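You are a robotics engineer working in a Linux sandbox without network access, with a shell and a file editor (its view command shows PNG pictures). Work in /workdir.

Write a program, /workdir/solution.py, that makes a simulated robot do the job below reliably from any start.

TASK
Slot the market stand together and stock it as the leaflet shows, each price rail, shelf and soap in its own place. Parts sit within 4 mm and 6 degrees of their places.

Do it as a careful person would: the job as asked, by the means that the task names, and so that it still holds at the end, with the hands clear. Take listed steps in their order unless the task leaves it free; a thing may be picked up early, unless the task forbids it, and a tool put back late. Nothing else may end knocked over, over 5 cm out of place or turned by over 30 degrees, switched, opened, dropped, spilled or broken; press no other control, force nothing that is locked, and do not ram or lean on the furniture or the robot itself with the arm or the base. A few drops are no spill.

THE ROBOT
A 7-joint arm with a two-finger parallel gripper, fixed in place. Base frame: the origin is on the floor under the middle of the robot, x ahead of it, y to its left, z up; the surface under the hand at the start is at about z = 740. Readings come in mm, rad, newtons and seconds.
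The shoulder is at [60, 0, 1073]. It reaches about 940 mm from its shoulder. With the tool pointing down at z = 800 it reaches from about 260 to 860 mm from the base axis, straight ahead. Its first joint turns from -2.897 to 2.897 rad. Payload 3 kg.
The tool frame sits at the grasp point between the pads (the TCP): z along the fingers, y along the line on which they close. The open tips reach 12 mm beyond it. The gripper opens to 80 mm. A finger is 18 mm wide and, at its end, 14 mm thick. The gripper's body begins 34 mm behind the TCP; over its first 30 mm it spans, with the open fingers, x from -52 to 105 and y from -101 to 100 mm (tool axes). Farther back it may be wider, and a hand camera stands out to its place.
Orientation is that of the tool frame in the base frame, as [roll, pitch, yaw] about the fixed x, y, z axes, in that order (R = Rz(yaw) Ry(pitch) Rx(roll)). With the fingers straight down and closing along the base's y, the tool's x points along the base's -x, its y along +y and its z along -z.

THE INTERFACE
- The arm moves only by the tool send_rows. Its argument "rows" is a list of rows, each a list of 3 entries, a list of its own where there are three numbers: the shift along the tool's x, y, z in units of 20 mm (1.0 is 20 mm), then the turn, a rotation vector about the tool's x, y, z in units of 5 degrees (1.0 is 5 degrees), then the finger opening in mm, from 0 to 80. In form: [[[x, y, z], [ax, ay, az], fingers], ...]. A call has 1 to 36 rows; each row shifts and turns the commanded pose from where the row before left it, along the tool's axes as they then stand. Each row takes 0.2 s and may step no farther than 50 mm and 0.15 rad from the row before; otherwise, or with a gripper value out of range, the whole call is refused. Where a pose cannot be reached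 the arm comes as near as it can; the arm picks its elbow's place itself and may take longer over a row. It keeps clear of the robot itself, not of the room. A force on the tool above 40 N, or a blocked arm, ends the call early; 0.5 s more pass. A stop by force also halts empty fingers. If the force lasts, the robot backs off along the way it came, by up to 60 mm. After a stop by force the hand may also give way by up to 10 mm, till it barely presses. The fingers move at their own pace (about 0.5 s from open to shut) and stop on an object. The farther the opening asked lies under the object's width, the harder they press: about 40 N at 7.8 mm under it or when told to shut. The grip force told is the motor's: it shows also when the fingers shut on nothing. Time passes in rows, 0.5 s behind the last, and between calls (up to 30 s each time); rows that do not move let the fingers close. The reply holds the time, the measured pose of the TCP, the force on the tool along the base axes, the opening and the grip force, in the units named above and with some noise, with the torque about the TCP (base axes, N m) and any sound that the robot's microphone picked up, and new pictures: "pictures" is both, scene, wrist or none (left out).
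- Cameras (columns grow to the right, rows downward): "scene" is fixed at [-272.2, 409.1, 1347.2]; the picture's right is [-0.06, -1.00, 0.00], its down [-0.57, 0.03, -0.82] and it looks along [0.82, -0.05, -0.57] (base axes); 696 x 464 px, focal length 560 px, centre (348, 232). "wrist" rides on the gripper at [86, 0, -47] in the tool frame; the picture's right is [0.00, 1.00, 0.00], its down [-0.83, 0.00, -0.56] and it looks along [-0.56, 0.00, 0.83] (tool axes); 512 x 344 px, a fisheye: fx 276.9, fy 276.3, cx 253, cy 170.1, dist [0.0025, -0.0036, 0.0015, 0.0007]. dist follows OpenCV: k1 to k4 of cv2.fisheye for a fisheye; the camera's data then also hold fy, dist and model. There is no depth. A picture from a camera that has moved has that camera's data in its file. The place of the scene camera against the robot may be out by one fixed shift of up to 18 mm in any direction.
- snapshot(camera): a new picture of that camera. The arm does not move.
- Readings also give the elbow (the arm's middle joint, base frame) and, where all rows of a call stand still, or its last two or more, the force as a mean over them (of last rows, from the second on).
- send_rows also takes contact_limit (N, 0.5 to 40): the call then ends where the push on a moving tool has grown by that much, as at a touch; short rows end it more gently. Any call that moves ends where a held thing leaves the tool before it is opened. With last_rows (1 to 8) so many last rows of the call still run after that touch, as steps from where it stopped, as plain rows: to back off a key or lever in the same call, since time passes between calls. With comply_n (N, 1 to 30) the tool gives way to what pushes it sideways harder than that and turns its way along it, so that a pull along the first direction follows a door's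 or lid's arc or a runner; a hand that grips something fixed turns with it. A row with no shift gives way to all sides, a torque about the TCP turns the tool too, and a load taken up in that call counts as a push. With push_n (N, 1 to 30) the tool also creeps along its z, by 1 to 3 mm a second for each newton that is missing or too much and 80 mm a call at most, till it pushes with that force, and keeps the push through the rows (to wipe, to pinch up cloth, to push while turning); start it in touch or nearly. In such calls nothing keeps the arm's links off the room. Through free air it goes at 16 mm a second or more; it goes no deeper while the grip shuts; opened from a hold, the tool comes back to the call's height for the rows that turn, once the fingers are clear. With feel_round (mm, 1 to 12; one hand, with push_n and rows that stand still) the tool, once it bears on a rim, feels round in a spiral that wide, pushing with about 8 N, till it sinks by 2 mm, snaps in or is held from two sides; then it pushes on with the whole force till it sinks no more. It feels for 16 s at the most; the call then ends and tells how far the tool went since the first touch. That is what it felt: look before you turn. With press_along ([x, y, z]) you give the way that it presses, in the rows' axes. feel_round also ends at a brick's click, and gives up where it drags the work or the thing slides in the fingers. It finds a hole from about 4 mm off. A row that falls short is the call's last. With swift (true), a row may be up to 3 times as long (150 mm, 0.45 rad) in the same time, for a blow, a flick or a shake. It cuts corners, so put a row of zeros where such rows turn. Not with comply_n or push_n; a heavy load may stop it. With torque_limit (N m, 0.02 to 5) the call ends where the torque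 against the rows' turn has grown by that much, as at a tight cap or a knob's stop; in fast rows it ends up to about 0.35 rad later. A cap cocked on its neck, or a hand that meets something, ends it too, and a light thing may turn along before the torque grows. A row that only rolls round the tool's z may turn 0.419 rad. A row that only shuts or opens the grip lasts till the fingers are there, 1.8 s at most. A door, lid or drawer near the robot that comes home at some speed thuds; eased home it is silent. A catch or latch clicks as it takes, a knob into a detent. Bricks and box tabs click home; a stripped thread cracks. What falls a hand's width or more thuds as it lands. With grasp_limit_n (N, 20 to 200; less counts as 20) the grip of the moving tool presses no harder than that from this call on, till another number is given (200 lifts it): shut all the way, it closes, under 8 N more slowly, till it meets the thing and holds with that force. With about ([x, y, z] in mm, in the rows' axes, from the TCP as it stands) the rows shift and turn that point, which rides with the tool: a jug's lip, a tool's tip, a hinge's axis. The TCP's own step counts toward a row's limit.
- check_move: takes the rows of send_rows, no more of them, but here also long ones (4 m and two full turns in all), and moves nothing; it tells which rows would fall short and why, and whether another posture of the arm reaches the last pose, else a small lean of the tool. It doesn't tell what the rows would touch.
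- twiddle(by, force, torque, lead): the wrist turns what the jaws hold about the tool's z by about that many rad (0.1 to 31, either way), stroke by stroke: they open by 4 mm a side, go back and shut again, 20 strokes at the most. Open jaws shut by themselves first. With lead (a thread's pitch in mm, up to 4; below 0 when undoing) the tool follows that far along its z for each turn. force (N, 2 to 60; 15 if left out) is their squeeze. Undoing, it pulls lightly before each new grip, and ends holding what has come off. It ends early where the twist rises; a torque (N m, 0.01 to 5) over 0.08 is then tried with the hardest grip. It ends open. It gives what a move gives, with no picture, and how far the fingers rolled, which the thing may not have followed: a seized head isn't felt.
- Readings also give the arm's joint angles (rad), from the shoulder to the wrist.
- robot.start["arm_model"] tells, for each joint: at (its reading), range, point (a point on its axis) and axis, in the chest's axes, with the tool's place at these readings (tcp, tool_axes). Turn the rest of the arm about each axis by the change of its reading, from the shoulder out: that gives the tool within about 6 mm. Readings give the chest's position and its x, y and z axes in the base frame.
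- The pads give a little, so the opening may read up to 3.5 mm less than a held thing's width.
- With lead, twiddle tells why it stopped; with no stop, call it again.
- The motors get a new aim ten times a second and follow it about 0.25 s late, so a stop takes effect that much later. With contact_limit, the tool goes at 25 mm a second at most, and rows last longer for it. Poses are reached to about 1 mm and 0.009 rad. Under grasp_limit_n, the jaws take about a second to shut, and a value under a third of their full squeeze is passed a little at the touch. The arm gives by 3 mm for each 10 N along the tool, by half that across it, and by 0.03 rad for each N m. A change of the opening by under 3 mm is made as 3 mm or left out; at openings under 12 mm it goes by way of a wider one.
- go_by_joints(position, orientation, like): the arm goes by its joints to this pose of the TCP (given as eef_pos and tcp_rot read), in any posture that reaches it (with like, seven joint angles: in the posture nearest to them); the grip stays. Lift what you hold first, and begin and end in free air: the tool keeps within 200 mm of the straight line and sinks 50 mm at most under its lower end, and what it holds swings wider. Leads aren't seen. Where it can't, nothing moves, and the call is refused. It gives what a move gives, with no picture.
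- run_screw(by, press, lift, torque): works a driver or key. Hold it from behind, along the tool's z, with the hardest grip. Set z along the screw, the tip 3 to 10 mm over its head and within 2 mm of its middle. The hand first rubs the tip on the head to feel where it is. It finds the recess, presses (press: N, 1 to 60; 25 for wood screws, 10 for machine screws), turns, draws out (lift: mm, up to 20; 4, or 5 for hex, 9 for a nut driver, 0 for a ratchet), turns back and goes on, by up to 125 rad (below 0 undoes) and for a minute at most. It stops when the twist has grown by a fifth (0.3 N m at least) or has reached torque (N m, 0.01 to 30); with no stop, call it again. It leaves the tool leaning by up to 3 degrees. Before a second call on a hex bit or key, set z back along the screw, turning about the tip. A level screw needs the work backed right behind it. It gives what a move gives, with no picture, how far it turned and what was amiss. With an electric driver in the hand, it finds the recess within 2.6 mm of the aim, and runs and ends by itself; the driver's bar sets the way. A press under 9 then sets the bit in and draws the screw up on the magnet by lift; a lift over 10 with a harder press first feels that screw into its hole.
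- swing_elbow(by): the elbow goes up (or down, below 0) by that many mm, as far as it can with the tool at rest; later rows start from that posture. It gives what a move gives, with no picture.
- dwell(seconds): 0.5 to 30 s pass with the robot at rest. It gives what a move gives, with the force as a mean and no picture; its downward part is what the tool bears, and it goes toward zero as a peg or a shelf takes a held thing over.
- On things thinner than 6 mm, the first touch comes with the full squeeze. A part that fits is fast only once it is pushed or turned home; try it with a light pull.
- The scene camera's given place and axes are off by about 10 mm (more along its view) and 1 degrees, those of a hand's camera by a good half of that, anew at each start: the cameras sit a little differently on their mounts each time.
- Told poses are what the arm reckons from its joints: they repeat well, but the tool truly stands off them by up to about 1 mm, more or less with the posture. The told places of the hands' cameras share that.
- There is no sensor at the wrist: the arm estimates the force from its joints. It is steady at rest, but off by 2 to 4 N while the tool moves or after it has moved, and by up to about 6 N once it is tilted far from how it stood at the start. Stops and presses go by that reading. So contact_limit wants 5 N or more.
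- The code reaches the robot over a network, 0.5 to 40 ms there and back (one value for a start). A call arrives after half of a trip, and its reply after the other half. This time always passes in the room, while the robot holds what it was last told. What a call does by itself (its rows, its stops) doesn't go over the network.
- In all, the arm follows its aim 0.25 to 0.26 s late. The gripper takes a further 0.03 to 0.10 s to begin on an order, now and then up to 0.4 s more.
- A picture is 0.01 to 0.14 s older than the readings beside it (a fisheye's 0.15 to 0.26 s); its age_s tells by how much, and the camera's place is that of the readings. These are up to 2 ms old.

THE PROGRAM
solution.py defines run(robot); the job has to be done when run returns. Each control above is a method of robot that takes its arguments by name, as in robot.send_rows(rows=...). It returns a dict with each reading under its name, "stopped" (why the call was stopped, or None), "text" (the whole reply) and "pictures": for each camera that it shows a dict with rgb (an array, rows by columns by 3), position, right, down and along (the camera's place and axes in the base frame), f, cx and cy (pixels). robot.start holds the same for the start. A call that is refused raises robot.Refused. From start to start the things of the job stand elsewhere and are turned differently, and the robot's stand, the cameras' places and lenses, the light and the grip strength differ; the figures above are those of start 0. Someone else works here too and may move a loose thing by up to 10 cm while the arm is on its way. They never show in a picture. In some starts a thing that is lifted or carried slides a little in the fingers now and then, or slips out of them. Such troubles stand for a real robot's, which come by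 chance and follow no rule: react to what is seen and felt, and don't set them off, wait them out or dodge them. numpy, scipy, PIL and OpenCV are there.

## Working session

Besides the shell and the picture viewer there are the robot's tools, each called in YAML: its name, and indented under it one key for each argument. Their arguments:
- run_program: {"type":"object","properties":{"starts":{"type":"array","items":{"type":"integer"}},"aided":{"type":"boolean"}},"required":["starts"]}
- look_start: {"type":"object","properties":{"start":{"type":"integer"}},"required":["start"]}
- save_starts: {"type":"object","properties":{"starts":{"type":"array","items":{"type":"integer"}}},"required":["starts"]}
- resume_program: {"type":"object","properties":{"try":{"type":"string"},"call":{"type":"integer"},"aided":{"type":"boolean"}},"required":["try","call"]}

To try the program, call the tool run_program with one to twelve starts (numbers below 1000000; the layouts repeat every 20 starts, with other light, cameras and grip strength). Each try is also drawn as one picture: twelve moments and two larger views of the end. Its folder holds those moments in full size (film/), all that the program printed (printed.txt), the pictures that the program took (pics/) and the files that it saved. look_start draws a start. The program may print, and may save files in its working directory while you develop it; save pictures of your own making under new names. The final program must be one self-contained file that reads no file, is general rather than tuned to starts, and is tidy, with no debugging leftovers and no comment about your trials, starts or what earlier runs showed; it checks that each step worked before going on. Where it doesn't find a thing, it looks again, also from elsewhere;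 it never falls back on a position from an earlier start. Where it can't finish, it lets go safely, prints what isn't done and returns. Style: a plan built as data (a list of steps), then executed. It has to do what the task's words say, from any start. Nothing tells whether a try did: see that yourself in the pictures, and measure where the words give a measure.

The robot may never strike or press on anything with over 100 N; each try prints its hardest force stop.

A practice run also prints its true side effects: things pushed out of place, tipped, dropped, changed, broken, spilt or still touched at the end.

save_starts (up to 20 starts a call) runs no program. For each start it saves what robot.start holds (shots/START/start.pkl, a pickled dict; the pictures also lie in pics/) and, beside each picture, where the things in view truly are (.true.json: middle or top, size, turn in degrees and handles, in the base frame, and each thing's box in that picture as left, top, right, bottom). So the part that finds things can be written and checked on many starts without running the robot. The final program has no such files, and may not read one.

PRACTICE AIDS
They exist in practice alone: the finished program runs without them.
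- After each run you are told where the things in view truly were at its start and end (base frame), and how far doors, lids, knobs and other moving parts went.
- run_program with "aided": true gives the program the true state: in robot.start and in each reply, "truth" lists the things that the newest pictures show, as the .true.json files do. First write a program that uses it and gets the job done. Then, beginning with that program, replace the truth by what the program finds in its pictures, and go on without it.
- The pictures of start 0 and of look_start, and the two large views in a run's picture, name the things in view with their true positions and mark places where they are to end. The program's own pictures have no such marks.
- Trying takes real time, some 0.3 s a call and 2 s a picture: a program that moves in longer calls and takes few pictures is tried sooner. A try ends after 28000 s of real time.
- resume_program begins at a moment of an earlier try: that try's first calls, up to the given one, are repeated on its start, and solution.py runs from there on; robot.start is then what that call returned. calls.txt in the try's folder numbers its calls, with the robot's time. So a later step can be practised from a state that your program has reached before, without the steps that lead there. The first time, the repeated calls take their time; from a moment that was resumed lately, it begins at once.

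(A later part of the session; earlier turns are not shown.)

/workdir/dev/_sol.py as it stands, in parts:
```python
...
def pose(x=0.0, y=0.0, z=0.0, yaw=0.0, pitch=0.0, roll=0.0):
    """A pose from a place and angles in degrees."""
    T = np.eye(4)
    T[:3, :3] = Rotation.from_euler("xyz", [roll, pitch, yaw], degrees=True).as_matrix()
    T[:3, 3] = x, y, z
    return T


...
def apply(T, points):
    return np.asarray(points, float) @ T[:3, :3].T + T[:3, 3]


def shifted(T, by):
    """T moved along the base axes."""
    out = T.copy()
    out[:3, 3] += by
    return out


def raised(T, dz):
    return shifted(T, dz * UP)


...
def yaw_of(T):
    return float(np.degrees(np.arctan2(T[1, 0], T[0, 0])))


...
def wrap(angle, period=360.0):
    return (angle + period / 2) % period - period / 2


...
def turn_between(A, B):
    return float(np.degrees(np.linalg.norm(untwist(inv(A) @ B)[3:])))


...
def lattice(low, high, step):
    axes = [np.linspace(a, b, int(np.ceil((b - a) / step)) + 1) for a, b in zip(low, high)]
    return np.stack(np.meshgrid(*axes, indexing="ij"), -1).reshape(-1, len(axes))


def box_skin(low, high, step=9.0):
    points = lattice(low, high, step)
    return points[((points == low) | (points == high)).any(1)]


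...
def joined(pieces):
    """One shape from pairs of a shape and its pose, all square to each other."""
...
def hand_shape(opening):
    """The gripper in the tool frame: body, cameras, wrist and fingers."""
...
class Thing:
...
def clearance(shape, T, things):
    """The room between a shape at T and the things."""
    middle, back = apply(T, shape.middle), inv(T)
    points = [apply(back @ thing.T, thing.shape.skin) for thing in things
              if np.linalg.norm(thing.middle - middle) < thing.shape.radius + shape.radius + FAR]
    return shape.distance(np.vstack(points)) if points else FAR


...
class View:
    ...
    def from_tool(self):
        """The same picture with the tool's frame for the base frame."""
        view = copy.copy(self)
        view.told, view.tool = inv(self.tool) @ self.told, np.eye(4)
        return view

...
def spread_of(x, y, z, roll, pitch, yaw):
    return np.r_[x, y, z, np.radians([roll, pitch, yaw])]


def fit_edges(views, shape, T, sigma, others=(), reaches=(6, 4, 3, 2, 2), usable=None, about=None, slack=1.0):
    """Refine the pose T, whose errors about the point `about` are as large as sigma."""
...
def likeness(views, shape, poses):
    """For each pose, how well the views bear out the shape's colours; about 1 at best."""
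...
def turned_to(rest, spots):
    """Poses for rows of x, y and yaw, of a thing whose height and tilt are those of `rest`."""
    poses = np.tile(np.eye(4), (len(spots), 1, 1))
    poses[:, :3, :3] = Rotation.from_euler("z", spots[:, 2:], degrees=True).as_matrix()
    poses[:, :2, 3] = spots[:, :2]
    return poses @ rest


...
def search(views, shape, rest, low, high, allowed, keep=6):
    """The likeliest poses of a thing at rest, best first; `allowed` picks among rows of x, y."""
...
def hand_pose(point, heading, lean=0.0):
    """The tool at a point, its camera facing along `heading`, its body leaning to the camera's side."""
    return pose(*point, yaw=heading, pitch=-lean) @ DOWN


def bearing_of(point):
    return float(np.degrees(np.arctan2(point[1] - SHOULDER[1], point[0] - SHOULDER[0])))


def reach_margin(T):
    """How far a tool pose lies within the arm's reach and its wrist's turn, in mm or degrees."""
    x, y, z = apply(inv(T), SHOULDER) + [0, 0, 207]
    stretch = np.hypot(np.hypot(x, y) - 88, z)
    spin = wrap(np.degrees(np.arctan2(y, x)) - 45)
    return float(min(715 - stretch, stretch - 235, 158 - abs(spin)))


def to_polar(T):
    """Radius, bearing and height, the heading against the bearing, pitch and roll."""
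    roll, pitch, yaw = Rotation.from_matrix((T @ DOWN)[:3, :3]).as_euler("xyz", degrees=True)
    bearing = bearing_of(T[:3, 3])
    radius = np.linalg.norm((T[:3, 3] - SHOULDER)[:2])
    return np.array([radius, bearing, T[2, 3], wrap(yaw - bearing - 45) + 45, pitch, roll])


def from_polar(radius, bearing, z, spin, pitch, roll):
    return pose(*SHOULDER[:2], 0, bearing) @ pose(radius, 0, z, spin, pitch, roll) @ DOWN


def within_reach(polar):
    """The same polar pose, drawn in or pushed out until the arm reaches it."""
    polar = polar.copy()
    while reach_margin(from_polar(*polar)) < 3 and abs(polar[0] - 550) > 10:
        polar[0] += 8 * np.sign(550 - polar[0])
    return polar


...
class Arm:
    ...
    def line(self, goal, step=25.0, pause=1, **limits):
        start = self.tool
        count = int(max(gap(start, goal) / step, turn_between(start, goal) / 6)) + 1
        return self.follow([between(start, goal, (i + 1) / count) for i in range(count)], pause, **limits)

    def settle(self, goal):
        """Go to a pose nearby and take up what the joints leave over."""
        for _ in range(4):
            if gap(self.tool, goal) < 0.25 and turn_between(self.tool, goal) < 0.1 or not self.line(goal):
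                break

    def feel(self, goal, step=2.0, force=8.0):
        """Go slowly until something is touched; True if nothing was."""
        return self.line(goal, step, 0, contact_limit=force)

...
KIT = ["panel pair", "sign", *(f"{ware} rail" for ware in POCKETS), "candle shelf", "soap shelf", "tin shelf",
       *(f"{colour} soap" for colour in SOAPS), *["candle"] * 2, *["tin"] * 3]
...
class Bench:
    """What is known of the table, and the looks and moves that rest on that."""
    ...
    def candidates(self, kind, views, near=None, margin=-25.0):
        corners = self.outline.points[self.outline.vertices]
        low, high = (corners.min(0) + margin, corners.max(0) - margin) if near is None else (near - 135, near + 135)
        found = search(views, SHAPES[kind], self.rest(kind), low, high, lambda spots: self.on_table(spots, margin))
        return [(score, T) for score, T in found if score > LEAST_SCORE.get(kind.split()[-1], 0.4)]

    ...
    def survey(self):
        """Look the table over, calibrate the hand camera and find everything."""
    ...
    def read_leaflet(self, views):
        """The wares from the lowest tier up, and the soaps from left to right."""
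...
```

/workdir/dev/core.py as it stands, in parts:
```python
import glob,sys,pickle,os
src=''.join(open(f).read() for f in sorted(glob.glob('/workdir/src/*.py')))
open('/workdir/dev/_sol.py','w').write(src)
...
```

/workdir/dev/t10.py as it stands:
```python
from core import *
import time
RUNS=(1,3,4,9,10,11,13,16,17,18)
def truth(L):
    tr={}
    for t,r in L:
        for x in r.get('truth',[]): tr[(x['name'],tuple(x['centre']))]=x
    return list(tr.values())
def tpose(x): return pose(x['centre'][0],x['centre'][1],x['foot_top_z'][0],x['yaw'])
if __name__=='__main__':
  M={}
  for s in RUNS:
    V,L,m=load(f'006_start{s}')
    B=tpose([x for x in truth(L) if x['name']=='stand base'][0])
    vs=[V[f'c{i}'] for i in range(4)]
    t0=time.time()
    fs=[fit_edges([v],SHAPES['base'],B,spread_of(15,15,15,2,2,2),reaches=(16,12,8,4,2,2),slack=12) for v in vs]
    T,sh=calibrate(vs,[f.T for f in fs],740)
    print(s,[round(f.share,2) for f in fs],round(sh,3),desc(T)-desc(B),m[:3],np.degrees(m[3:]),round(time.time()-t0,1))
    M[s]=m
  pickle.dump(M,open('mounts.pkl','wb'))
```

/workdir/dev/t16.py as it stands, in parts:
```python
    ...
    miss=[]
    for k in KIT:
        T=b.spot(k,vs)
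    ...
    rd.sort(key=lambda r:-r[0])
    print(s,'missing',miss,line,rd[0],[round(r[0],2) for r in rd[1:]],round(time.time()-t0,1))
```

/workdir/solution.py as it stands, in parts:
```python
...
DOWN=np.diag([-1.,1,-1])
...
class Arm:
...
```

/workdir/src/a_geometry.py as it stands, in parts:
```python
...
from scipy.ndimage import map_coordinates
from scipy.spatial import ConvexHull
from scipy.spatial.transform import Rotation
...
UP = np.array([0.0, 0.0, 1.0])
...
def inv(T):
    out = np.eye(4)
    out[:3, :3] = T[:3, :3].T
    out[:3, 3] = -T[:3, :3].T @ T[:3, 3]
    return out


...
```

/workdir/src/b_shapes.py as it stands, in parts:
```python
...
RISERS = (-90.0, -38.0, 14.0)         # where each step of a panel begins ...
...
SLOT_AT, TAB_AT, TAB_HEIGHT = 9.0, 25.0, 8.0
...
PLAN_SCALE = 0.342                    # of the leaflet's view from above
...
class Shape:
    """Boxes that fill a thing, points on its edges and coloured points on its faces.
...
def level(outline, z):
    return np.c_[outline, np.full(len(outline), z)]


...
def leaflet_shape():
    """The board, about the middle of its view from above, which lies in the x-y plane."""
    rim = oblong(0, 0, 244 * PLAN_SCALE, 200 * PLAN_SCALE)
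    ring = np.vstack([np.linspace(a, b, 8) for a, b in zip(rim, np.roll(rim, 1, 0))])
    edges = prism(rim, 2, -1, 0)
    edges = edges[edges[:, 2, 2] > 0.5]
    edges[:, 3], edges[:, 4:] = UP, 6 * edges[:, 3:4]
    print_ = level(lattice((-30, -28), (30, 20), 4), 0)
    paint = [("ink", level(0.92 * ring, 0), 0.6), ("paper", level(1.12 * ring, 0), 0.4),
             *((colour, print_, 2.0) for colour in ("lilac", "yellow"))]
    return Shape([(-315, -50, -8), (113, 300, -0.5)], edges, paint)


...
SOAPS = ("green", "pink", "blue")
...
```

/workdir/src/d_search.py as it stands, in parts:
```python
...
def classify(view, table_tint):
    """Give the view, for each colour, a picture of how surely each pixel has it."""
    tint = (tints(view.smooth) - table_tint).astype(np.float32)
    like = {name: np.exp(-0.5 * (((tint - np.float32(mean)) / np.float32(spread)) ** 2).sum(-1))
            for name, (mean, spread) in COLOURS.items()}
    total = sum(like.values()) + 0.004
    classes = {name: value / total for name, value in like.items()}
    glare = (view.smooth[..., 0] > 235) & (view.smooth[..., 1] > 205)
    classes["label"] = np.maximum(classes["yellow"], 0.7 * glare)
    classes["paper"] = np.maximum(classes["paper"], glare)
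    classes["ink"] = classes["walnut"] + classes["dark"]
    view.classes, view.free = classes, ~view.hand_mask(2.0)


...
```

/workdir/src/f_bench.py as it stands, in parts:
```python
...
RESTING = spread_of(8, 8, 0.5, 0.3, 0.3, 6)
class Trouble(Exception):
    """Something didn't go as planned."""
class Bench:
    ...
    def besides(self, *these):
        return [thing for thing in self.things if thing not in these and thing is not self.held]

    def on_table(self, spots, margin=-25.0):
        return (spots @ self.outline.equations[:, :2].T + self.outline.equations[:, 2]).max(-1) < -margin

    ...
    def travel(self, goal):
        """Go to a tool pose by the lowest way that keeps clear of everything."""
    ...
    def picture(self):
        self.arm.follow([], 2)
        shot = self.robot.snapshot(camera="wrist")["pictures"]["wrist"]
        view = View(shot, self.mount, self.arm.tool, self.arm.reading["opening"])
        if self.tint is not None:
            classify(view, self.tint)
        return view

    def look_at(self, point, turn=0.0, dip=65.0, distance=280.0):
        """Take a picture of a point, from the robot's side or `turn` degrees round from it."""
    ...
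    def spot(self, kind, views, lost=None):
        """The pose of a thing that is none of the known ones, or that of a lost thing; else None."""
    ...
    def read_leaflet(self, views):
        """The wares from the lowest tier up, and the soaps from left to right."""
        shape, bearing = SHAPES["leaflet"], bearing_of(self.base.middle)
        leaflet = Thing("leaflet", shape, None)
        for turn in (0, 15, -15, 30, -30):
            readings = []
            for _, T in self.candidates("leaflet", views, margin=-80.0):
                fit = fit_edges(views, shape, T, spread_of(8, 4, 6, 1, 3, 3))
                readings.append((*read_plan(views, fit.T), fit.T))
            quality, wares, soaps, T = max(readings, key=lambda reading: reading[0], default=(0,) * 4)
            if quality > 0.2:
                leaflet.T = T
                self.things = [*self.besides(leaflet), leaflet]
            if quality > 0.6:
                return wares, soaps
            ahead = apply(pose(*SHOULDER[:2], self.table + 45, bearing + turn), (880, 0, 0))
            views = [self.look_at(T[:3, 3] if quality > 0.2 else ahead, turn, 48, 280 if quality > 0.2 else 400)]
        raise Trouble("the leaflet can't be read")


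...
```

```bash
cd /workdir && python - <<'E'
p='src/b_shapes.py'; s=open(p).read()
a=s.index("    print_ = level("); b=s.index("    return Shape([(-315")
s=s[:a]+'''    dots = PLAN_SCALE * np.array([(x, y + TAB_AT, 0) for x in (-54, -48, 48, 54) for y in RISERS])
    paint = [("ink", level(0.9 * ring, 0), 0.4), ("paper", level(1.14 * ring, 0), 0.4), ("ware", dots, 0.4)]
'''+s[b:]
open(p,'w').write(s)
p='src/d_search.py'; s=open(p).read()
s=s.replace('''    classes["ink"] = classes["walnut"] + classes["dark"]
''','''    classes["ink"] = classes["walnut"] + classes["dark"]
    classes["ware"] = sum(classes[name] for name in ("yellow", "lilac", *SOAPS))
''')
open(p,'w').write(s)
p='dev/t16.py'; s=open(p).read()
s=s.replace("for k in KIT:","for k in []:").replace("[round(r[0],2) for r in rd[1:]]","np.array([r[0] for r in rd[1:]]),np.array([c[0] for c in b.candidates('leaflet',vs,margin=-80.)])")
open('dev/t17.py','w').write(s)
E
cd dev && python t17.py
```

```text
1 missing []  (np.float32(0.8941315), ('tin', 'soap', 'candle'), ('green', 'pink', 'blue'), 1.0, array([683.16, 613.53, 784.67,  60.12,  -0.19, -45.49])) [0.15 0.15 0.1  0.   0.  ] [1.1  0.7  0.65 0.64 0.58 0.55] 4.1
3 missing []  (np.float32(0.92833775), ('tin', 'soap', 'candle'), ('green', 'pink', 'blue'), 1.0, array([588.1 , 677.25, 787.2 ,  60.25,   0.16, -40.38])) [0.15 0.08 0.07 0.   0.  ] [1.12 0.69 0.66 0.66 0.63 0.58] 3.7
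4 missing [] base(2.9,-0.0)  (np.float32(0.86892986), ('tin', 'soap', 'candle'), ('green', 'pink', 'blue'), 0.99, array([708.57, 605.57, 788.42,  59.95,  -0.36, -30.1 ])) [0.1  0.02 0.   0.   0.  ] [1.08 0.67 0.64 0.6  0.56 0.5 ] 3.8
9 missing []  (np.float32(0.9498856), ('tin', 'soap', 'candle'), ('green', 'pink', 'blue'), 1.0, array([568.7 , 627.25, 786.2 ,  59.74,   0.52, -51.6 ])) [0.16 0.12 0.   0.   0.  ] [1.13 0.73 0.68 0.64 0.56 0.54] 3.7
10 missing []  (np.float32(0.8861286), ('tin', 'soap', 'candle'), ('green', 'pink', 'blue'), 1.0, array([ 983.99,  117.88,  785.13,   59.93,    0.33, -100.68])) [0.2  0.07 0.   0.   0.  ] [1.04 0.7  0.61 0.6  0.56 0.45] 2.8
11 missing []  (np.float32(0.90961343), ('tin', 'soap', 'candle'), ('green', 'pink', 'blue'), 1.0, array([656.06, 708.33, 785.99,  59.76,   0.2 , -50.25])) [0.11 0.05 0.   0.   0.  ] [1.1  0.67 0.64 0.63 0.62 0.48] 3.8
13 missing []  (np.float32(0.92905855), ('tin', 'soap', 'candle'), ('green', 'pink', 'blue'), 1.0, array([619.19, 659.73, 785.13,  59.67,   0.48, -52.42])) [0.17 0.14 0.   0.   0.  ] [1.13 0.69 0.67 0.66 0.63 0.49] 4.1
16 missing []  (np.float32(0.8716946), ('tin', 'soap', 'candle'), ('green', 'pink', 'blue'), 1.0, array([868.83, 574.04, 785.28,  59.61,  -0.26, -42.72])) [0.16 0.15 0.09 0.   0.  ] [1.01 0.65 0.64 0.64 0.61 0.51] 4.0
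17 missing []  (np.float32(0.9125405), ('tin', 'soap', 'candle'), ('green', 'pink', 'blue'), 1.0, array([633.79, 716.92, 787.09,  59.91,  -0.72, -33.18])) [0.17 0.1  0.   0.   0.  ] [1.09 0.66 0.65 0.64 0.62 0.58] 4.1
18 missing []  (np.float32(0.8757507), ('tin', 'soap', 'candle'), ('green', 'pink', 'blue'), 1.0, array([1063.27, -149.14,  783.81,   59.93,   -0.34,  -81.94])) [0.32 0.11 0.02 0.   0.  ] [1.1  0.67 0.65 0.64 0.6  0.58] 3.0
```

```bash
cd /workdir
sed -i 's/quality > 0.2/quality > 0.4/g' src/f_bench.py && cat > src/g_grips.py <<'E'
# ---------------------------------------------------------------- the plan and the grips

# How far above its seat a part is clear of it.
ENTRY = {"panel": 16.0, "rail": 34.0, "sign": 36.0, "shelf": 8.0, "candle": 4.0, "soap": 4.0, "tin": 4.0}
GOODS = ("candle", "soap", "tin")
LOOSE = (*GOODS, "sign")              # what can stand on the bare table


@dataclass(eq=False)
class Step:
    kind: str
    place: str
    seat: np.ndarray                  # in the base's frame
    guides: tuple                     # the parts that form the seat
    thing: Thing = None


def make_plan(wares, soaps):
    """The leaflet's steps, for the wares from the lowest tier up and the soaps from left to right."""
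    tiers = {ware: (name, pose(0, y, GROOVE_FLOOR + z))
             for ware, name, y, z in zip(wares, ("lowest", "middle", "top"), RISERS, TREADS)}
    plan = [Step("panel", f"{side} groove", pose(x, 0, GROOVE_FLOOR), ("base",))
            for side, x in (("left", -GROOVE_X), ("right", GROOVE_X))]
    plan += [Step(f"{ware} rail", f"{name} slots", tier @ pose(0, SLOT_AT, -RAIL_HEIGHT), ("panel",))
             for ware, (name, tier) in tiers.items()]
    plan += [Step(f"{ware} shelf", f"{name} tabs", tier @ pose(0, TAB_AT), ("panel", f"{ware} rail"))
             for ware, (name, tier) in tiers.items()]
    plan += [Step("sign", "posts", pose(0, POST_SLOT_Y, GROOVE_FLOOR + POST_SLOT_FLOOR - SIGN_NOTCH), ("panel",))]
    goods = {"candle": ["candle"] * 2, "soap": [f"{colour} soap" for colour in soaps], "tin": ["tin"] * 3}
    for ware, kinds in goods.items():
        name, tier = tiers[ware]
        plan += [Step(kind, f"pocket {i + 1} of the {name} shelf", tier @ pose(x, TAB_AT, POCKET_FLOOR),
                      (f"{ware} shelf",)) for i, (kind, x) in enumerate(zip(kinds, POCKETS[ware]))]
    return plan


@dataclass
class Grip:
    T: np.ndarray                     # the tool's pose in the part's frame
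    width: float
    opening: float                    # before the grip and after it
    cost: float = 0.0
    force: float = 200.0


@cache
def grips_for(kind):
    family = kind.split()[-1]
    if family == "panel":
        grips = [Grip(hand_pose((0, y + TAB_AT, z - 3), 90, lean), 6, 26, (131 - z) / 20 + lean / 20)
                 for y, z in zip(RISERS, TREADS) for lean in (20, 28, 35, 42)]
        panel = [Thing(kind, SHAPES[kind], np.eye(4))]
        return [grip for grip in grips if clearance(hand_shape(26), grip.T, panel) > 6]
    if family in ("rail", "sign"):
        z = RAIL_HEIGHT - 5 if family == "rail" else SIGN_HEIGHT - 9
        return [Grip(hand_pose((x, 0, z), heading), 6, 18) for x, heading in ((-37, 0), (37, 180))]
    if kind == "candle shelf":
        return [Grip(hand_pose((x, 0, FINGER_TIP + 2), heading), 50, 62) for x, heading in ((-37, 0), (37, 180))]
    if family == "shelf":
        y, wall, opening = (-20.9, 8.3, 20) if kind == "tin shelf" else (-18.0, 14.1, 22)
        return [Grip(hand_pose((0, y, POCKET_FLOOR + FINGER_TIP + 0.6), heading), wall, opening) for heading in (0, 180)]
    width, _, height = SHAPES[kind].high - SHAPES[kind].low
    z = max(height - 6, 20.5)
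    grips = [Grip(hand_pose((0, 0, z), 90, lean), width, width + 8, abs(lean - 15) / 10, 25) for lean in (0, 8, 15, 22)]
    if family == "soap":
        grips += [Grip(hand_pose((0, 0, z), 0, lean), 20, 30, 2, 25) for lean in (0, 15)]
    return grips


def turns_of(thing):
    """The turns about the upright that leave a thing looking the same."""
    if thing.shape.round:
        return range(0, 360, 15)
    return (0, 180) if thing.family in ("soap", "shelf") else (0,)


def hand_cost(bench, grip, T, lift, *but, least=2.5):
    """How awkward a grip is on a part at T that comes or goes straight up; infinite if it can't be had."""
    tool = T @ grip.T
    reach = min(reach_margin(tool), reach_margin(raised(tool, lift)))
    if reach < 0:
        return np.inf
    cost = 15 / (reach + 4)
    for dz in (0, 6, 20, 45):
        room = bench.room(hand_shape(round(grip.opening)), raised(tool, dz), *but)
        if room < least:
            return np.inf
        cost += 8 / (room + 1)
    return cost


def ways_to_take(bench, thing, *but):
    """Triples of cost, grip and the thing's pose, best first."""
    poses = [thing.T @ pose(yaw=turn) for turn in turns_of(thing)]
    ways = [(grip.cost + hand_cost(bench, grip, T, 30, thing, *but), grip, T)
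            for grip in grips_for(thing.kind) for T in poses]
    return sorted((way for way in ways if way[0] < np.inf), key=lambda way: way[0])


def best_way(bench, thing, goal, *but):
    """The best grip, and pose of the thing, with which it can be taken and also put at the goal; or None."""
    lift = ENTRY[thing.family] + 10
    put = {id(grip): hand_cost(bench, grip, goal, lift, thing, *but, least=1.0) for grip in grips_for(thing.kind)}
    ways = [(cost + put[id(grip)], grip, T) for cost, grip, T in ways_to_take(bench, thing, *but)]
    return min((way for way in ways if way[0] < np.inf), key=lambda way: way[0], default=None)


def reachable(kind, T, margin):
    lift = ENTRY[kind.split()[-1]] + 10
    return any(min(reach_margin(T @ grip.T), reach_margin(raised(T @ grip.T, lift))) > margin
               for grip in grips_for(kind))


def toward_robot(T):
    """The quarter turn of a thing's pose whose y axis points most nearly away from the robot."""
    return T @ pose(yaw=90 * np.round(wrap(bearing_of(T[:3, 3]) - 90 - yaw_of(T)) / 90))


def hook_poses(tip):
    """Tool poses that lean toward the robot, with the fingers' lowest edge at the origin of `tip`."""
    poses = [hand_pose((0, 0, 0), heading, lean) for heading, lean in ((-90, -20), (-90, -30), (-90, -40), (90, 15))]
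    return [tip @ shifted(T, -min(apply(T, [(-9, 0, FINGER_TIP), (9, 0, FINGER_TIP)]), key=lambda p: p[2]))
            for T in poses]


E
cat > src/h_job.py <<'E'
# ---------------------------------------------------------------- doing the job

SEATED = spread_of(3, 3, 3, 3, 3, 3)
NUDGES = ((0, 0), (0, 0), (0, 1.3), (0, -1.3), (1.3, 0), (-1.3, 0), (0, 2.6), (0, -2.6))


class Builder(Bench):
    def __init__(self, robot):
        super().__init__(robot)
        self.plan = []

    # ------------------------------------------------------------ measuring

    def stand(self):
        return [thing for thing in self.besides() if thing.seat is not None]

    def in_hand(self, view):
        return [Thing(self.held.kind, self.held.shape, view.tool @ self.hold)] if self.held else []

    def fit_stand(self, views, parts, sigma, **how):
        shape = joined([(part.shape, part.seat) for part in parts])
        return fit_edges(views, shape, self.base.T, sigma, self.besides(*parts) + self.in_hand(views[-1]), **how)

    def move_stand(self, T):
        for part in self.stand():
            part.T = T @ part.seat

    def measure_stand(self, views):
        """Note where the stand is now; look for it if it has been moved."""
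        fit = self.fit_stand(views, self.stand(), spread_of(3, 3, 0.5, 0.1, 0.1, 1.5))
        if not fit.good:
            views = [self.look_at(self.base.middle, turn, 60, 380) for turn in (-30, 30)]
            shape = joined([(part.shape, part.seat) for part in self.stand()])
            near = self.base.T[:2, 3]
            for _, T in search(views, shape, pose(z=self.table), near - 135, near + 135, self.on_table):
                self.move_stand(T @ pose(yaw=180 * round(wrap(yaw_of(self.base.T) - yaw_of(T)) / 180)))
                fit = self.fit_stand(views, self.stand(), RESTING)
                if fit.good:
                    break
            else:
                raise Trouble("the stand can't be made out")
        self.move_stand(self.upright(fit.T, self.table))

    @staticmethod
    def upright(T, z):
        return pose(T[0, 3], T[1, 3], z, yaw_of(T))

    def measure(self, thing, views):
        """Note where a thing at rest is now; False if the views don't show it there."""
        fit = fit_edges(views, thing.shape, thing.T, RESTING * [0.5, 0.5, 1, 1, 1, 0.7], self.besides(thing))
        if not fit.good or likeness(views, thing.shape, fit.T[None])[0] < 0.35:
            return False
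        thing.T = self.upright(fit.T, thing.T[2, 3])
        return True

    def measure_hold(self, views, grip):
        """Note how the held part sits between the fingers, where it may have slid or swung."""
        closing = abs(grip.T[:3, 1]) > 0.7
        sigma = spread_of(*np.where(closing, 0.3, 1.5), *np.where(closing, 1.5, 0.2))
        if self.held.family == "shelf":
            sigma[3] = np.radians(1.5)
        fit = fit_edges([view.from_tool() for view in views], self.held.shape, self.hold, sigma,
                        reaches=(10, 6, 4, 3, 2), about=grip.T[:3, 3])
        if fit.good:
            self.hold = fit.T

    def find_again(self, thing):
        """Look for a thing round where it was last known."""
        for turn, dip in ((0, 75), (60, 60), (-60, 60)):
            view = self.look_at(thing.middle, turn, dip, 330)
            T = self.spot(thing.kind, [view], thing)
            if T is not None:
                if thing.family != "panel":
                    T = T @ pose(yaw=180 * round(wrap(yaw_of(thing.T) - yaw_of(T)) / 180))
                thing.T = self.upright(T, T[2, 3])
                return
        raise Trouble(f"the {thing.kind} can't be found")

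    # ------------------------------------------------------------ taking and putting

    def take(self, thing, grip, T):
        """Look at a thing from just above it, grip it and lift it."""
        thing.T = T
        self.arm.grip(80)
        self.travel(from_polar(*within_reach(to_polar(raised(T @ grip.T, 85)))))
        if not self.measure(thing, [self.picture()]):
            self.find_again(thing)
            raise Trouble(f"the {thing.kind} has been moved")
        self.arm.grip(grip.opening)
        self.travel(raised(thing.T @ grip.T, 32))
        self.measure(thing, [self.picture()])
        goal = thing.T @ grip.T
        self.arm.settle(raised(goal, 24))
        if not self.arm.feel(goal, 3.0) and gap(self.arm.tool, goal) > 2.5:
            raise Trouble(f"the fingers met something on their way to the {thing.kind}")
        self.arm.settle(goal)
        if not -4.5 < self.arm.grip(0, grip.force) - grip.width < 2.5:
            raise Trouble(f"the fingers missed the {thing.kind}")
        slide = (inv(thing.T @ grip.T) @ self.arm.tool)[:3, 3] * [1, 0, 1]
        self.held, self.hold = thing, inv(grip.T @ pose(*slide))
        thing.seat = None
        if not self.arm.line(raised(self.arm.tool, 30), 6.0):
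            raise Trouble(f"the {thing.kind} didn't come up")

    def let_go(self, grip):
        thing, thing.T = self.held, self.arm.tool @ self.hold
        self.held = None
        self.arm.grip(grip.opening)
        self.arm.line(raised(self.arm.tool, 35), 12.0)

    def insert(self, step, grip):
        """Bring the held part over its seat, measure both, and feel it home."""
        entry = ENTRY[self.held.family]
        guides = [part for part in self.stand() if part.kind in step.guides]

        def aim(stand, height, nudge=(0, 0)):
            return stand @ pose(*nudge, height) @ step.seat @ inv(self.hold)

        self.travel(from_polar(*within_reach(to_polar(aim(self.base.T, entry + 50)))))
        above = self.picture()
        self.measure_hold([above], grip)
        self.measure_stand([above])
        self.travel(aim(self.base.T, entry + 10))
        for nudge in NUDGES:
            self.arm.settle(aim(self.base.T, entry + 8))
            view = self.picture()
            self.measure_hold([view], grip)
            fit = self.fit_stand([view], guides, spread_of(1, 1, 0.5, 0.1, 0.1, 0.3), reaches=(5, 3, 2, 2))
            stand = fit.T if fit.good else self.base.T
            self.arm.settle(aim(stand, entry + 2, nudge))
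            self.arm.feel(aim(stand, -3.5, nudge), 1.5)
            if self.arm.tool[2, 3] - aim(stand, 0)[2, 3] < min(entry / 2, 3.0):
                self.arm.line(raised(self.arm.tool, 1.0))
                return
            self.arm.line(raised(self.arm.tool, aim(stand, entry + 8)[2, 3] - self.arm.tool[2, 3]), 6.0)
        raise Trouble(f"the {step.kind} doesn't go in")

    def sits(self, step, view):
        """Whether a picture shows the step's part in its seat."""
        thing = step.thing
        self.measure_stand([view])
        fit = fit_edges([view], thing.shape, thing.T, SEATED, self.besides(thing))
        return fit.good and gap(fit.T, thing.T) < 3 and (thing.shape.round or turn_between(fit.T, thing.T) < 4)

    # ------------------------------------------------------------ making way

    def loose(self, *but):
        return [thing for thing in self.besides(*but) if thing.family in LOOSE and thing.seat is None]

    def needed_space(self, *but):
        """The hand and the parts where the steps still to come will have them."""
        space = []
        for step in self.plan:
            if step.thing is None:
                goal = self.base.T @ step.seat
                space.append(Thing(step.kind, SHAPES[step.kind], goal))
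                if step.kind.split()[-1] not in GOODS:
                    starts = [t.T for t in self.besides(*but) if t.kind == step.kind and t.seat is None]
                    space += [Thing("hand", hand_shape(30), T @ grip.T)
                              for T in (goal, *starts) for grip in grips_for(step.kind)[-3:]]
        return space

    def set_aside(self, thing, goal=None, keep_clear=()):
        """Stand a thing on a free spot of the table, from which it can be put at the goal."""
        ways = ways_to_take(self, thing)
        if not ways:
            raise Trouble(f"the {thing.kind} can't be reached")
        _, grip, T = ways[0]
        space, corners = [*self.needed_space(thing), *keep_clear], box_skin(thing.shape.low, thing.shape.high, 300)
        spots = lattice(self.base.T[:2, 3] - 520, self.base.T[:2, 3] + 520, 26)
        spots = spots[self.on_table(spots, 30) & (np.linalg.norm(spots - SHOULDER[:2], axis=1) < 780)]
        best = np.inf, None
        for x, y in sorted(spots, key=lambda spot: np.linalg.norm(spot - T[:2, 3])):
            if self.room(thing.shape if thing.shape.round else SHAPES["candle"], pose(x, y, self.table + FAR) @ pose(z=-FAR), thing) < -1:
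                continue
        raise Trouble("todo")

    def do(self, step):
        """Carry out one step of the plan."""
        goal = self.base.T @ step.seat
        choices = [thing for thing in self.things if thing.kind == step.kind and thing.seat is None]
E
```

```text
(no output)
```

```bash
cd /workdir && python - <<'E'
p='src/h_job.py'; s=open(p).read()
a=s.index("    def needed_space(")
s=s[:a]+'''    def needed_space(self, thing):
        """The stand as it will be, and the hand where the parts still to come will have it."""
        parts, hands = [], []
        for step in self.plan:
            parts.append(Thing(step.kind, SHAPES[step.kind], self.base.T @ step.seat))
            if step.thing is None and parts[-1].family not in LOOSE:
                starts = [other.T for other in self.besides(thing) if other.kind == step.kind]
                hands += [Thing("hand", hand_shape(30), T @ grip.T)
                          for T in (parts[-1].T, *starts) for grip in grips_for(step.kind)]
        return parts, hands

    def free_spots(self, thing, avoid):
        """Poses on the bare table with room for a thing, the near and roomy ones first."""
        points = np.vstack([apply(other.T, other.shape.skin) for other in (*self.besides(thing), *avoid)])
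        taken = cKDTree(points[points[:, 2] < self.table + thing.shape.high[2] + 10, :2])
        spots = lattice((*self.base.T[:2, 3] - 520, -180), (*self.base.T[:2, 3] + 520, 160), 20)
        spots = spots[self.on_table(spots[:, :2], 25) & (np.linalg.norm(spots[:, :2] - SHOULDER[:2], axis=1) < 800)]
        poses = turned_to(pose(z=self.table), spots)
        foot = lattice(thing.shape.low * [1, 1, 0], thing.shape.high * [1, 1, 0], 25)
        feet = (foot @ poses[:, :3, :3].transpose(0, 2, 1) + poses[:, None, :3, 3])[..., :2]
        room = taken.query(feet, distance_upper_bound=50)[0].min(1).clip(max=50) * self.on_table(feet, 15).all(1)
        cost = np.linalg.norm(spots[:, :2] - thing.T[:2, 3], axis=1) - 8 * room
        return poses[room > 14][np.argsort(cost[room > 14])]

    def set_aside(self, thing, keep_clear=()):
        """Stand a thing on a free spot of the table from which it can go to its seat."""
        step = next(step for step in self.plan if step.kind == thing.kind and step.thing is None)
        parts, hands = self.needed_space(thing)
        for _, grip, T in ways_to_take(self, thing)[:3]:
            for spot in self.free_spots(thing, [*hands, *keep_clear])[:600]:
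                if hand_cost(self, grip, spot, 30, thing, least=4.0) < np.inf:
                    way = best_way(self, Thing(thing.kind, thing.shape, spot), self.base.T @ step.seat, thing)
                    if way and clearance(hand_shape(round(way[1].opening)), way[2] @ way[1].T, parts) > 8:
                        self.take(thing, grip, T)
                        return self.stand_at(spot, grip)
        raise Trouble(f"the {thing.kind} can't be set aside")

    def stand_at(self, spot, grip):
        self.travel(raised(spot, 55) @ inv(self.hold))
        self.measure_hold([self.picture()], grip)
        self.arm.settle(raised(spot, 8) @ inv(self.hold))
        self.arm.feel(raised(spot, -4) @ inv(self.hold), 1.0, 6.0)
        thing = self.held
        self.let_go(grip)
        thing.T = self.upright(thing.T, self.table)

    def drag(self, thing, tip, opening, distance):
        """Hook the fingers in at `tip`, a pose on the thing, and draw it that far toward the robot."""
        pull = -distance * tip[:3, 1]
        grips = [Grip(T, 0, opening) for T in hook_poses(np.eye(4))]
        costs = [hand_cost(self, grip, tip, 25, least=-1.0) for grip in grips]
        if min(costs) == np.inf:
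            raise Trouble(f"the {thing.kind} is out of reach")
        goal = tip @ grips[int(np.argmin(costs))].T
        self.arm.grip(opening)
        self.travel(raised(goal, 25))
        self.arm.settle(raised(goal, 18))
        if not self.arm.feel(goal, 1.0, 6.0):
            self.arm.line(raised(self.arm.tool, 1.2))
        self.arm.feel(shifted(self.arm.tool, pull), 3.0, 25.0)
        self.arm.line(shifted(self.arm.tool, 3 * tip[:3, 1] + 35 * UP), 8.0)
        self.arm.grip(80)

    def draw_shelf_nearer(self, shelf):
        """Slide a shelf along its bars until the hand can reach down on it."""
        if not self.measure(shelf, [self.look_at(shelf.middle)]):
            self.find_again(shelf)
        T, others = toward_robot(shelf.T), [thing for thing in self.besides(shelf) if thing.family != "rack"]
        distance = 5
        while (not reachable(shelf.kind, T @ pose(y=-distance), 14)
               and clearance(shelf.shape, T @ pose(y=-distance - 5), others) > 5 and distance < 110):
            distance += 5
        pocket = min(POCKETS[shelf.kind.split()[0]], key=abs)
        self.drag(shelf, T @ pose(pocket, -3, POCKET_FLOOR + 0.5), 0, distance + 6)
        shelf.T = T @ pose(y=-distance)

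    def place_base(self):
        """Choose the stand's front, and draw the base nearer if a seat is out of reach."""
        def pull_needed(T):
            along = toward_robot(T)[:3, 1]
            return next((d for d in range(0, 70, 5) if all(
                reachable(step.kind, shifted(T, -d * along) @ step.seat, 10) for step in self.plan)), 70)

        def cost(T):
            aside = abs(wrap(yaw_of(T) + 90 - bearing_of(T[:3, 3])))
            blocked = sum(min(hand_cost(self, grip, T @ step.seat, 30, *self.loose(), least=1.0)
                              for grip in grips_for(step.kind)) == np.inf for step in self.plan)
            return aside / 5 + pull_needed(T) + 5 * blocked + 500 * (aside > 115)

        self.move_stand(min((self.base.T @ pose(yaw=turn) for turn in (0, 180)), key=cost))
        distance = pull_needed(self.base.T)
        if distance:
            T = toward_robot(self.base.T)
            after = Thing("base", self.base.shape, shifted(self.base.T, -distance * T[:3, 1]))
            for thing in self.loose():
                if clearance(thing.shape, thing.T, [after]) < 8:
                    self.set_aside(thing, [after])
            self.measure_stand([self.look_at(self.base.middle)])
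            T = toward_robot(self.base.T)
            depth = apply(inv(T) @ self.base.T, self.base.shape.skin)[:, 1].max()
            self.drag(self.base, T @ pose(0, depth + 13, 9), 80, distance + 7)
            self.move_stand(shifted(self.base.T, -distance * T[:3, 1]))
            self.measure_stand([self.look_at(self.base.middle)])

    def make_way(self, thing, goal):
        """Do something about a thing that can't be taken to its seat as it stands."""
        if thing.family == "shelf" and not reachable(thing.kind, toward_robot(thing.T), 4):
            return self.draw_shelf_nearer(thing)
        if thing.family in GOODS and ways_to_take(self, thing):
            return self.set_aside(thing)
        loose = self.loose(thing)
        way = best_way(self, thing, goal, *loose) or next(iter(ways_to_take(self, thing, *loose)), None)
        if way:
            hands = [Thing("hand", hand_shape(round(way[1].opening)), T @ way[1].T) for T in (way[2], goal)]
            for other in sorted(loose, key=lambda other: clearance(other.shape, other.T, hands))[:1]:
                return self.set_aside(other, hands)
        raise Trouble(f"the {thing.kind} can't be reached")

    # ------------------------------------------------------------ steps

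    def attempt(self, step):
        goal = self.base.T @ step.seat
        things = [thing for thing in self.things if thing.kind == step.kind and thing.seat is None]
        if not things:
            raise Trouble(f"no {step.kind} has been found")
        ways = [(*way, thing) for thing in things for way in [best_way(self, thing, goal)] if way]
        if not ways:
            return self.make_way(things[0], goal)
        _, grip, T, thing = min(ways, key=lambda way: way[0])
        self.take(thing, grip, T)
        self.insert(step, grip)
        self.let_go(grip)
        step.thing, thing.seat, thing.T = thing, step.seat, self.base.T @ step.seat
        self.arm.grip(80)
        if not self.sits(step, self.look_at(thing.middle, 25, 55, 260)):
            print("NOT SEATED", step.kind)

    def carry_out(self, step):
        for _ in range(5):
            try:
                self.attempt(step)
            except Trouble as trouble:
                print(f"{step.kind}: {trouble}")
                if self.held:
                    raise
                self.arm.line(raised(self.arm.tool, 40))
            if step.thing:
                return
        raise Trouble("giving up")


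def run(robot):
    builder = Builder(robot)
    builder.plan = make_plan(*builder.read_leaflet(builder.survey()))
    builder.place_base()
    for step in builder.plan:
        builder.carry_out(step)
'''
open(p,'w').write(s)
p='src/a_geometry.py'; s=open(p).read()
s=s.replace("import ConvexHull","import ConvexHull, cKDTree"); open(p,'w').write(s)
E
cat > dev/hook.py <<'E'


# ======== dev hook (not in the final program)
import pickle, time, traceback, functools, io
np.set_printoptions(precision=2, suppress=True, linewidth=200)
_LOG = {'views': [], 'fits': [], 'calls': []}
_OUT = io.StringIO(); _B = [None]; _DEPTH = [0]; _BRIEF = []
def P(*a):
    t = _B[0].arm.reading.get('time_s', 0) if _B[0] else 0
    print(f'[{len(_LOG["calls"])} {t:.0f}s]' + ' ' * _DEPTH[0], *a, file=_OUT)
def _d(T): return np.r_[T[:3, 3], Rotation.from_matrix(T[:3, :3]).as_euler('xyz', degrees=True)]
def _short(a):
    if isinstance(a, (Thing, Step)): return a.kind
    if isinstance(a, Grip): return 'grip' + str(_d(a.T @ DOWN).round())
    if isinstance(a, np.ndarray) and a.shape == (4, 4): return str(_d(a).round(1))
    if isinstance(a, View): return f'v{a.n}'
    if isinstance(a, (list, tuple)): return '[' + ','.join(_short(x) for x in a[:8]) + ']'
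    return str(a)
def _trace(cls, name):
    f = getattr(cls, name)
    @functools.wraps(f)
    def g(self, *a, **k):
        P(name, *map(_short, a)); _DEPTH[0] += 1
        try: r = f(self, *a, **k)
        finally: _DEPTH[0] -= 1
        if r is not None: P(' ->', name, _short(r))
        return r
    setattr(cls, name, g)
for _n in TRACE:
    if hasattr(Builder, _n): _trace(Builder, _n)
_fit = fit_edges
def fit_edges(views, shape, T, sigma, others=(), *a, **k):
    r = _fit(views, shape, T, sigma, others, *a, **k)
    if _B[0].plan or _B[0].base is None:
        name = next((n for n, s in SHAPES.items() if s is shape), 'stand')
        hand = np.allclose(views[0].tool, np.eye(4))
        piv = k.get('about', shape.middle * [1, 1, 0]); D = pose(*-piv) @ inv(T) @ r.T @ pose(*piv)
        P(f'fit#{len(_LOG["fits"])}', name, 'HELD' if hand else '', _short(views), f'share {r.share:.2f} n {r.count} moved', _d(D), 'sd', np.r_[r.spread[:3], np.degrees(r.spread[3:])])
        _LOG['fits'].append(dict(name=name, views=[v.n for v in views], hand=hand, T0=T, T=r.T, sigma=sigma, k={x: y for x, y in k.items() if x != 'usable'}, a=a,
                                 shape=(shape.boxes, shape.edges.astype(np.float32)) if name == 'stand' else None, others=[(o.kind, o.T.copy(), o.shape.boxes) for o in others]))
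    return r
_pic = Bench.picture
def _picture(self):
    v = _pic(self); v.n = len(_LOG['views']); _LOG['views'].append((self.robot.shot, v.tool, v.opening, len(_LOG['calls']))); return v
Bench.picture = _picture
_feel = Arm.feel
def _feel2(self, goal, *a, **k):
    t0 = self.tool; r = _feel(self, goal, *a, **k)
    P('feel free' if r else 'feel TOUCH', 'start-goal', (t0[:3, 3] - goal[:3, 3]), 'end-goal', self.tool[:3, 3] - goal[:3, 3], 'rot', round(turn_between(self.tool, goal), 2), 'F', self.reading['force'], 'M', self.reading['torque']); return r
Arm.feel = _feel2
_grip = Arm.grip
def _grip2(self, *a, **k):
    r = _grip(self, *a, **k); P('grip', a, '->', r, self.reading['finger_force'], 'F', self.reading['force']); return r
Arm.grip = _grip2
class _Proxy:
    def __init__(s, r): s.r = r; s.start = r.start; s.Refused = r.Refused
    def __getattr__(s, n):
        def call(**k):
            r = getattr(s.r, n)(**k)
            _LOG['calls'].append((n, k, {x: y for x, y in r.items() if x != 'pictures'}))
            if n == 'snapshot':
                s.shot = dict(r['pictures'][k['camera']])
            else:
                txt = r.get('text', '')
                if r.get('stopped') and 'contact_limit' not in k or 'out of reach' in txt or 'sound' in txt.lower() or 'heard' in txt.lower():
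                    P('!!', r.get('stopped'), '|', ' '.join(l for l in txt.splitlines() if any(w in l.lower() for w in ('reach', 'sound', 'heard', 'stop')))[:300])
            return r
        return call
_init = Builder.__init__
def _init2(self, robot): _init(self, robot); _B[0] = self
Builder.__init__ = _init2
_print = print
def print(*a, **k):
    if 'file' in k: return _print(*a, **k)
    P('PRINT', *a); _BRIEF.append(f'[{len(_LOG["calls"])}] ' + ' '.join(map(str, a)))
_run = run
def run(robot):
    t0 = time.time()
    try: _run(_Proxy(robot))
    except Exception:
        P(traceback.format_exc()); _BRIEF.append(traceback.format_exc()[-500:])
    b = _B[0]
    _LOG.update(mount=b.mount, tint=b.tint, table=b.table, things=[(t.kind, t.T, t.seat) for t in b.things], outline=b.outline and b.outline.points[b.outline.vertices], scene=robot.start['pictures']['scene'])
    pickle.dump(_LOG, open('log.pkl', 'wb')); open('trace.txt', 'w').write(_OUT.getvalue())
    _print('\n'.join(_BRIEF)[-900:]); _print(f'done {sum(s.thing is not None for s in b.plan)}/17 calls {len(_LOG["calls"])} pics {len(_LOG["views"])} real {time.time() - t0:.0f}s')
E
cat > dev/build.py <<'E'
import glob,sys
src=''.join(open(f).read() for f in sorted(glob.glob('/workdir/src/*.py')))
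if 'final' not in sys.argv:
    src+='\nTRACE='+repr('survey find_kit read_leaflet place_base attempt take insert let_go sits set_aside stand_at drag draw_shelf_nearer make_way find_again recover inspect press_home right_up'.split())+'\n'+open('/workdir/dev/hook.py').read()
    for a in sys.argv[1:]: src+='\n'+open(a).read()
open('/workdir/solution.py','w').write(src.rstrip()+'\n')
compile(src,'solution.py','exec'); print(len(src.splitlines()),'lines')
E
python dev/build.py
```

```text
1550 lines
```

run_program:
  starts: [5]

```text
start 5: the program ran to its end; ended at 565 s after 474 calls; force stops 0; side effects: ms rail purple is still touched; picture: runs/007_start5/film.png
truly, at the start (base frame, mm): stand base middle [533.0, 413.0, 750.0], turned -46.0 degrees; stepped side panel middle [705.0, 282.0, 839.0], turned -47.0 degrees; stepped side panel middle [740.0, 244.0, 839.0], turned -47.0 degrees; price rail middle [611.0, 79.0, 761.0], turned -53.0 degrees; price rail middle [638.0, 99.0, 761.0], turned -53.0 degrees; price rail middle [585.0, 59.0, 761.0], turned -53.0 degrees; arched sign middle [664.0, 119.0, 784.0], turned -53.0 degrees; tin shelf middle [335.0, 615.0, 758.0], turned -44.0 degrees; soap shelf middle [390.0, 673.0, 758.0], turned -44.0 degrees; candle shelf middle [280.0, 557.0, 758.0], turned -44.0 degrees; balm tin middle [140.0, 558.0, 751.0], turned -47.0 degrees; guest soap middle [182.0, 525.0, 763.0], turned 138.0 degrees; balm tin middle [187.0, 424.0, 751.0], turned -25.0 degrees; guest soap middle [294.0, 453.0, 763.0], turned 163.0 degrees; balm tin middle [138.0, 473.0, 751.0], turned -26.0 degrees; guest soap middle [268.0, 360.0, 763.0], turned 3.0 degrees
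truly, at the end (base frame, mm): stand base middle [533.0, 414.0, 750.0], turned -46.0 degrees; stepped side panel middle [600.0, 344.0, 840.0], turned -46.0 degrees; stepped side panel middle [466.0, 482.0, 840.0], turned -46.0 degrees; price rail middle [475.0, 357.0, 779.0], turned -46.0 degrees; price rail middle [512.0, 393.0, 819.0], turned -46.0 degrees; price rail middle [554.0, 423.0, 901.0], turned -45.0 degrees; arched sign middle [833.0, 153.0, 780.0], turned -120.0 degrees; tin shelf middle [335.0, 615.0, 758.0], turned -44.0 degrees; soap shelf middle [390.0, 673.0, 758.0], turned -44.0 degrees; candle shelf middle [280.0, 557.0, 758.0], turned -44.0 degrees; balm tin middle [140.0, 558.0, 751.0], turned -47.0 degrees; guest soap middle [182.0, 525.0, 763.0], turned 138.0 degrees; balm tin middle [187.0, 424.0, 751.0], turned -25.0 degrees; guest soap middle [294.0, 453.0, 763.0], turned 163.0 degrees; balm tin middle [138.0, 473.0, 751.0], turned -26.0 degrees; guest soap middle [268.0, 360.0, 763.0], turned 3.0 degrees
[37] panel: the panel has been moved
[46] panel: the panel has been moved
[55] panel: the panel has been moved
[146] panel: the panel has been moved
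[474] candle rail: the candle rail doesn't go in
in carry_out
    self.attempt(step)
    ~~~~~~~~~~~~^^^^^^
  File "solution.py", line 1489, in g
    try: r = f(self, *a, **k)
             ~^^^^^^^^^^^^^^^
  File "solution.py", line 1437, in attempt
    self.insert(step, grip)
    ~~~~~~~~~~~^^^^^^^^^^^^
  File "solution.py", line 1489, in g
    try: r = f(self, *a, **k)
             ~^^^^^^^^^^^^^^^
  File "solution.py", line 1293, in insert
    raise Trouble(f"the {step.kind} doesn't go in")
<run_path>.Trouble: the candle rail doesn't go in

done 4/17 calls 474 pics 55 real 639s
```

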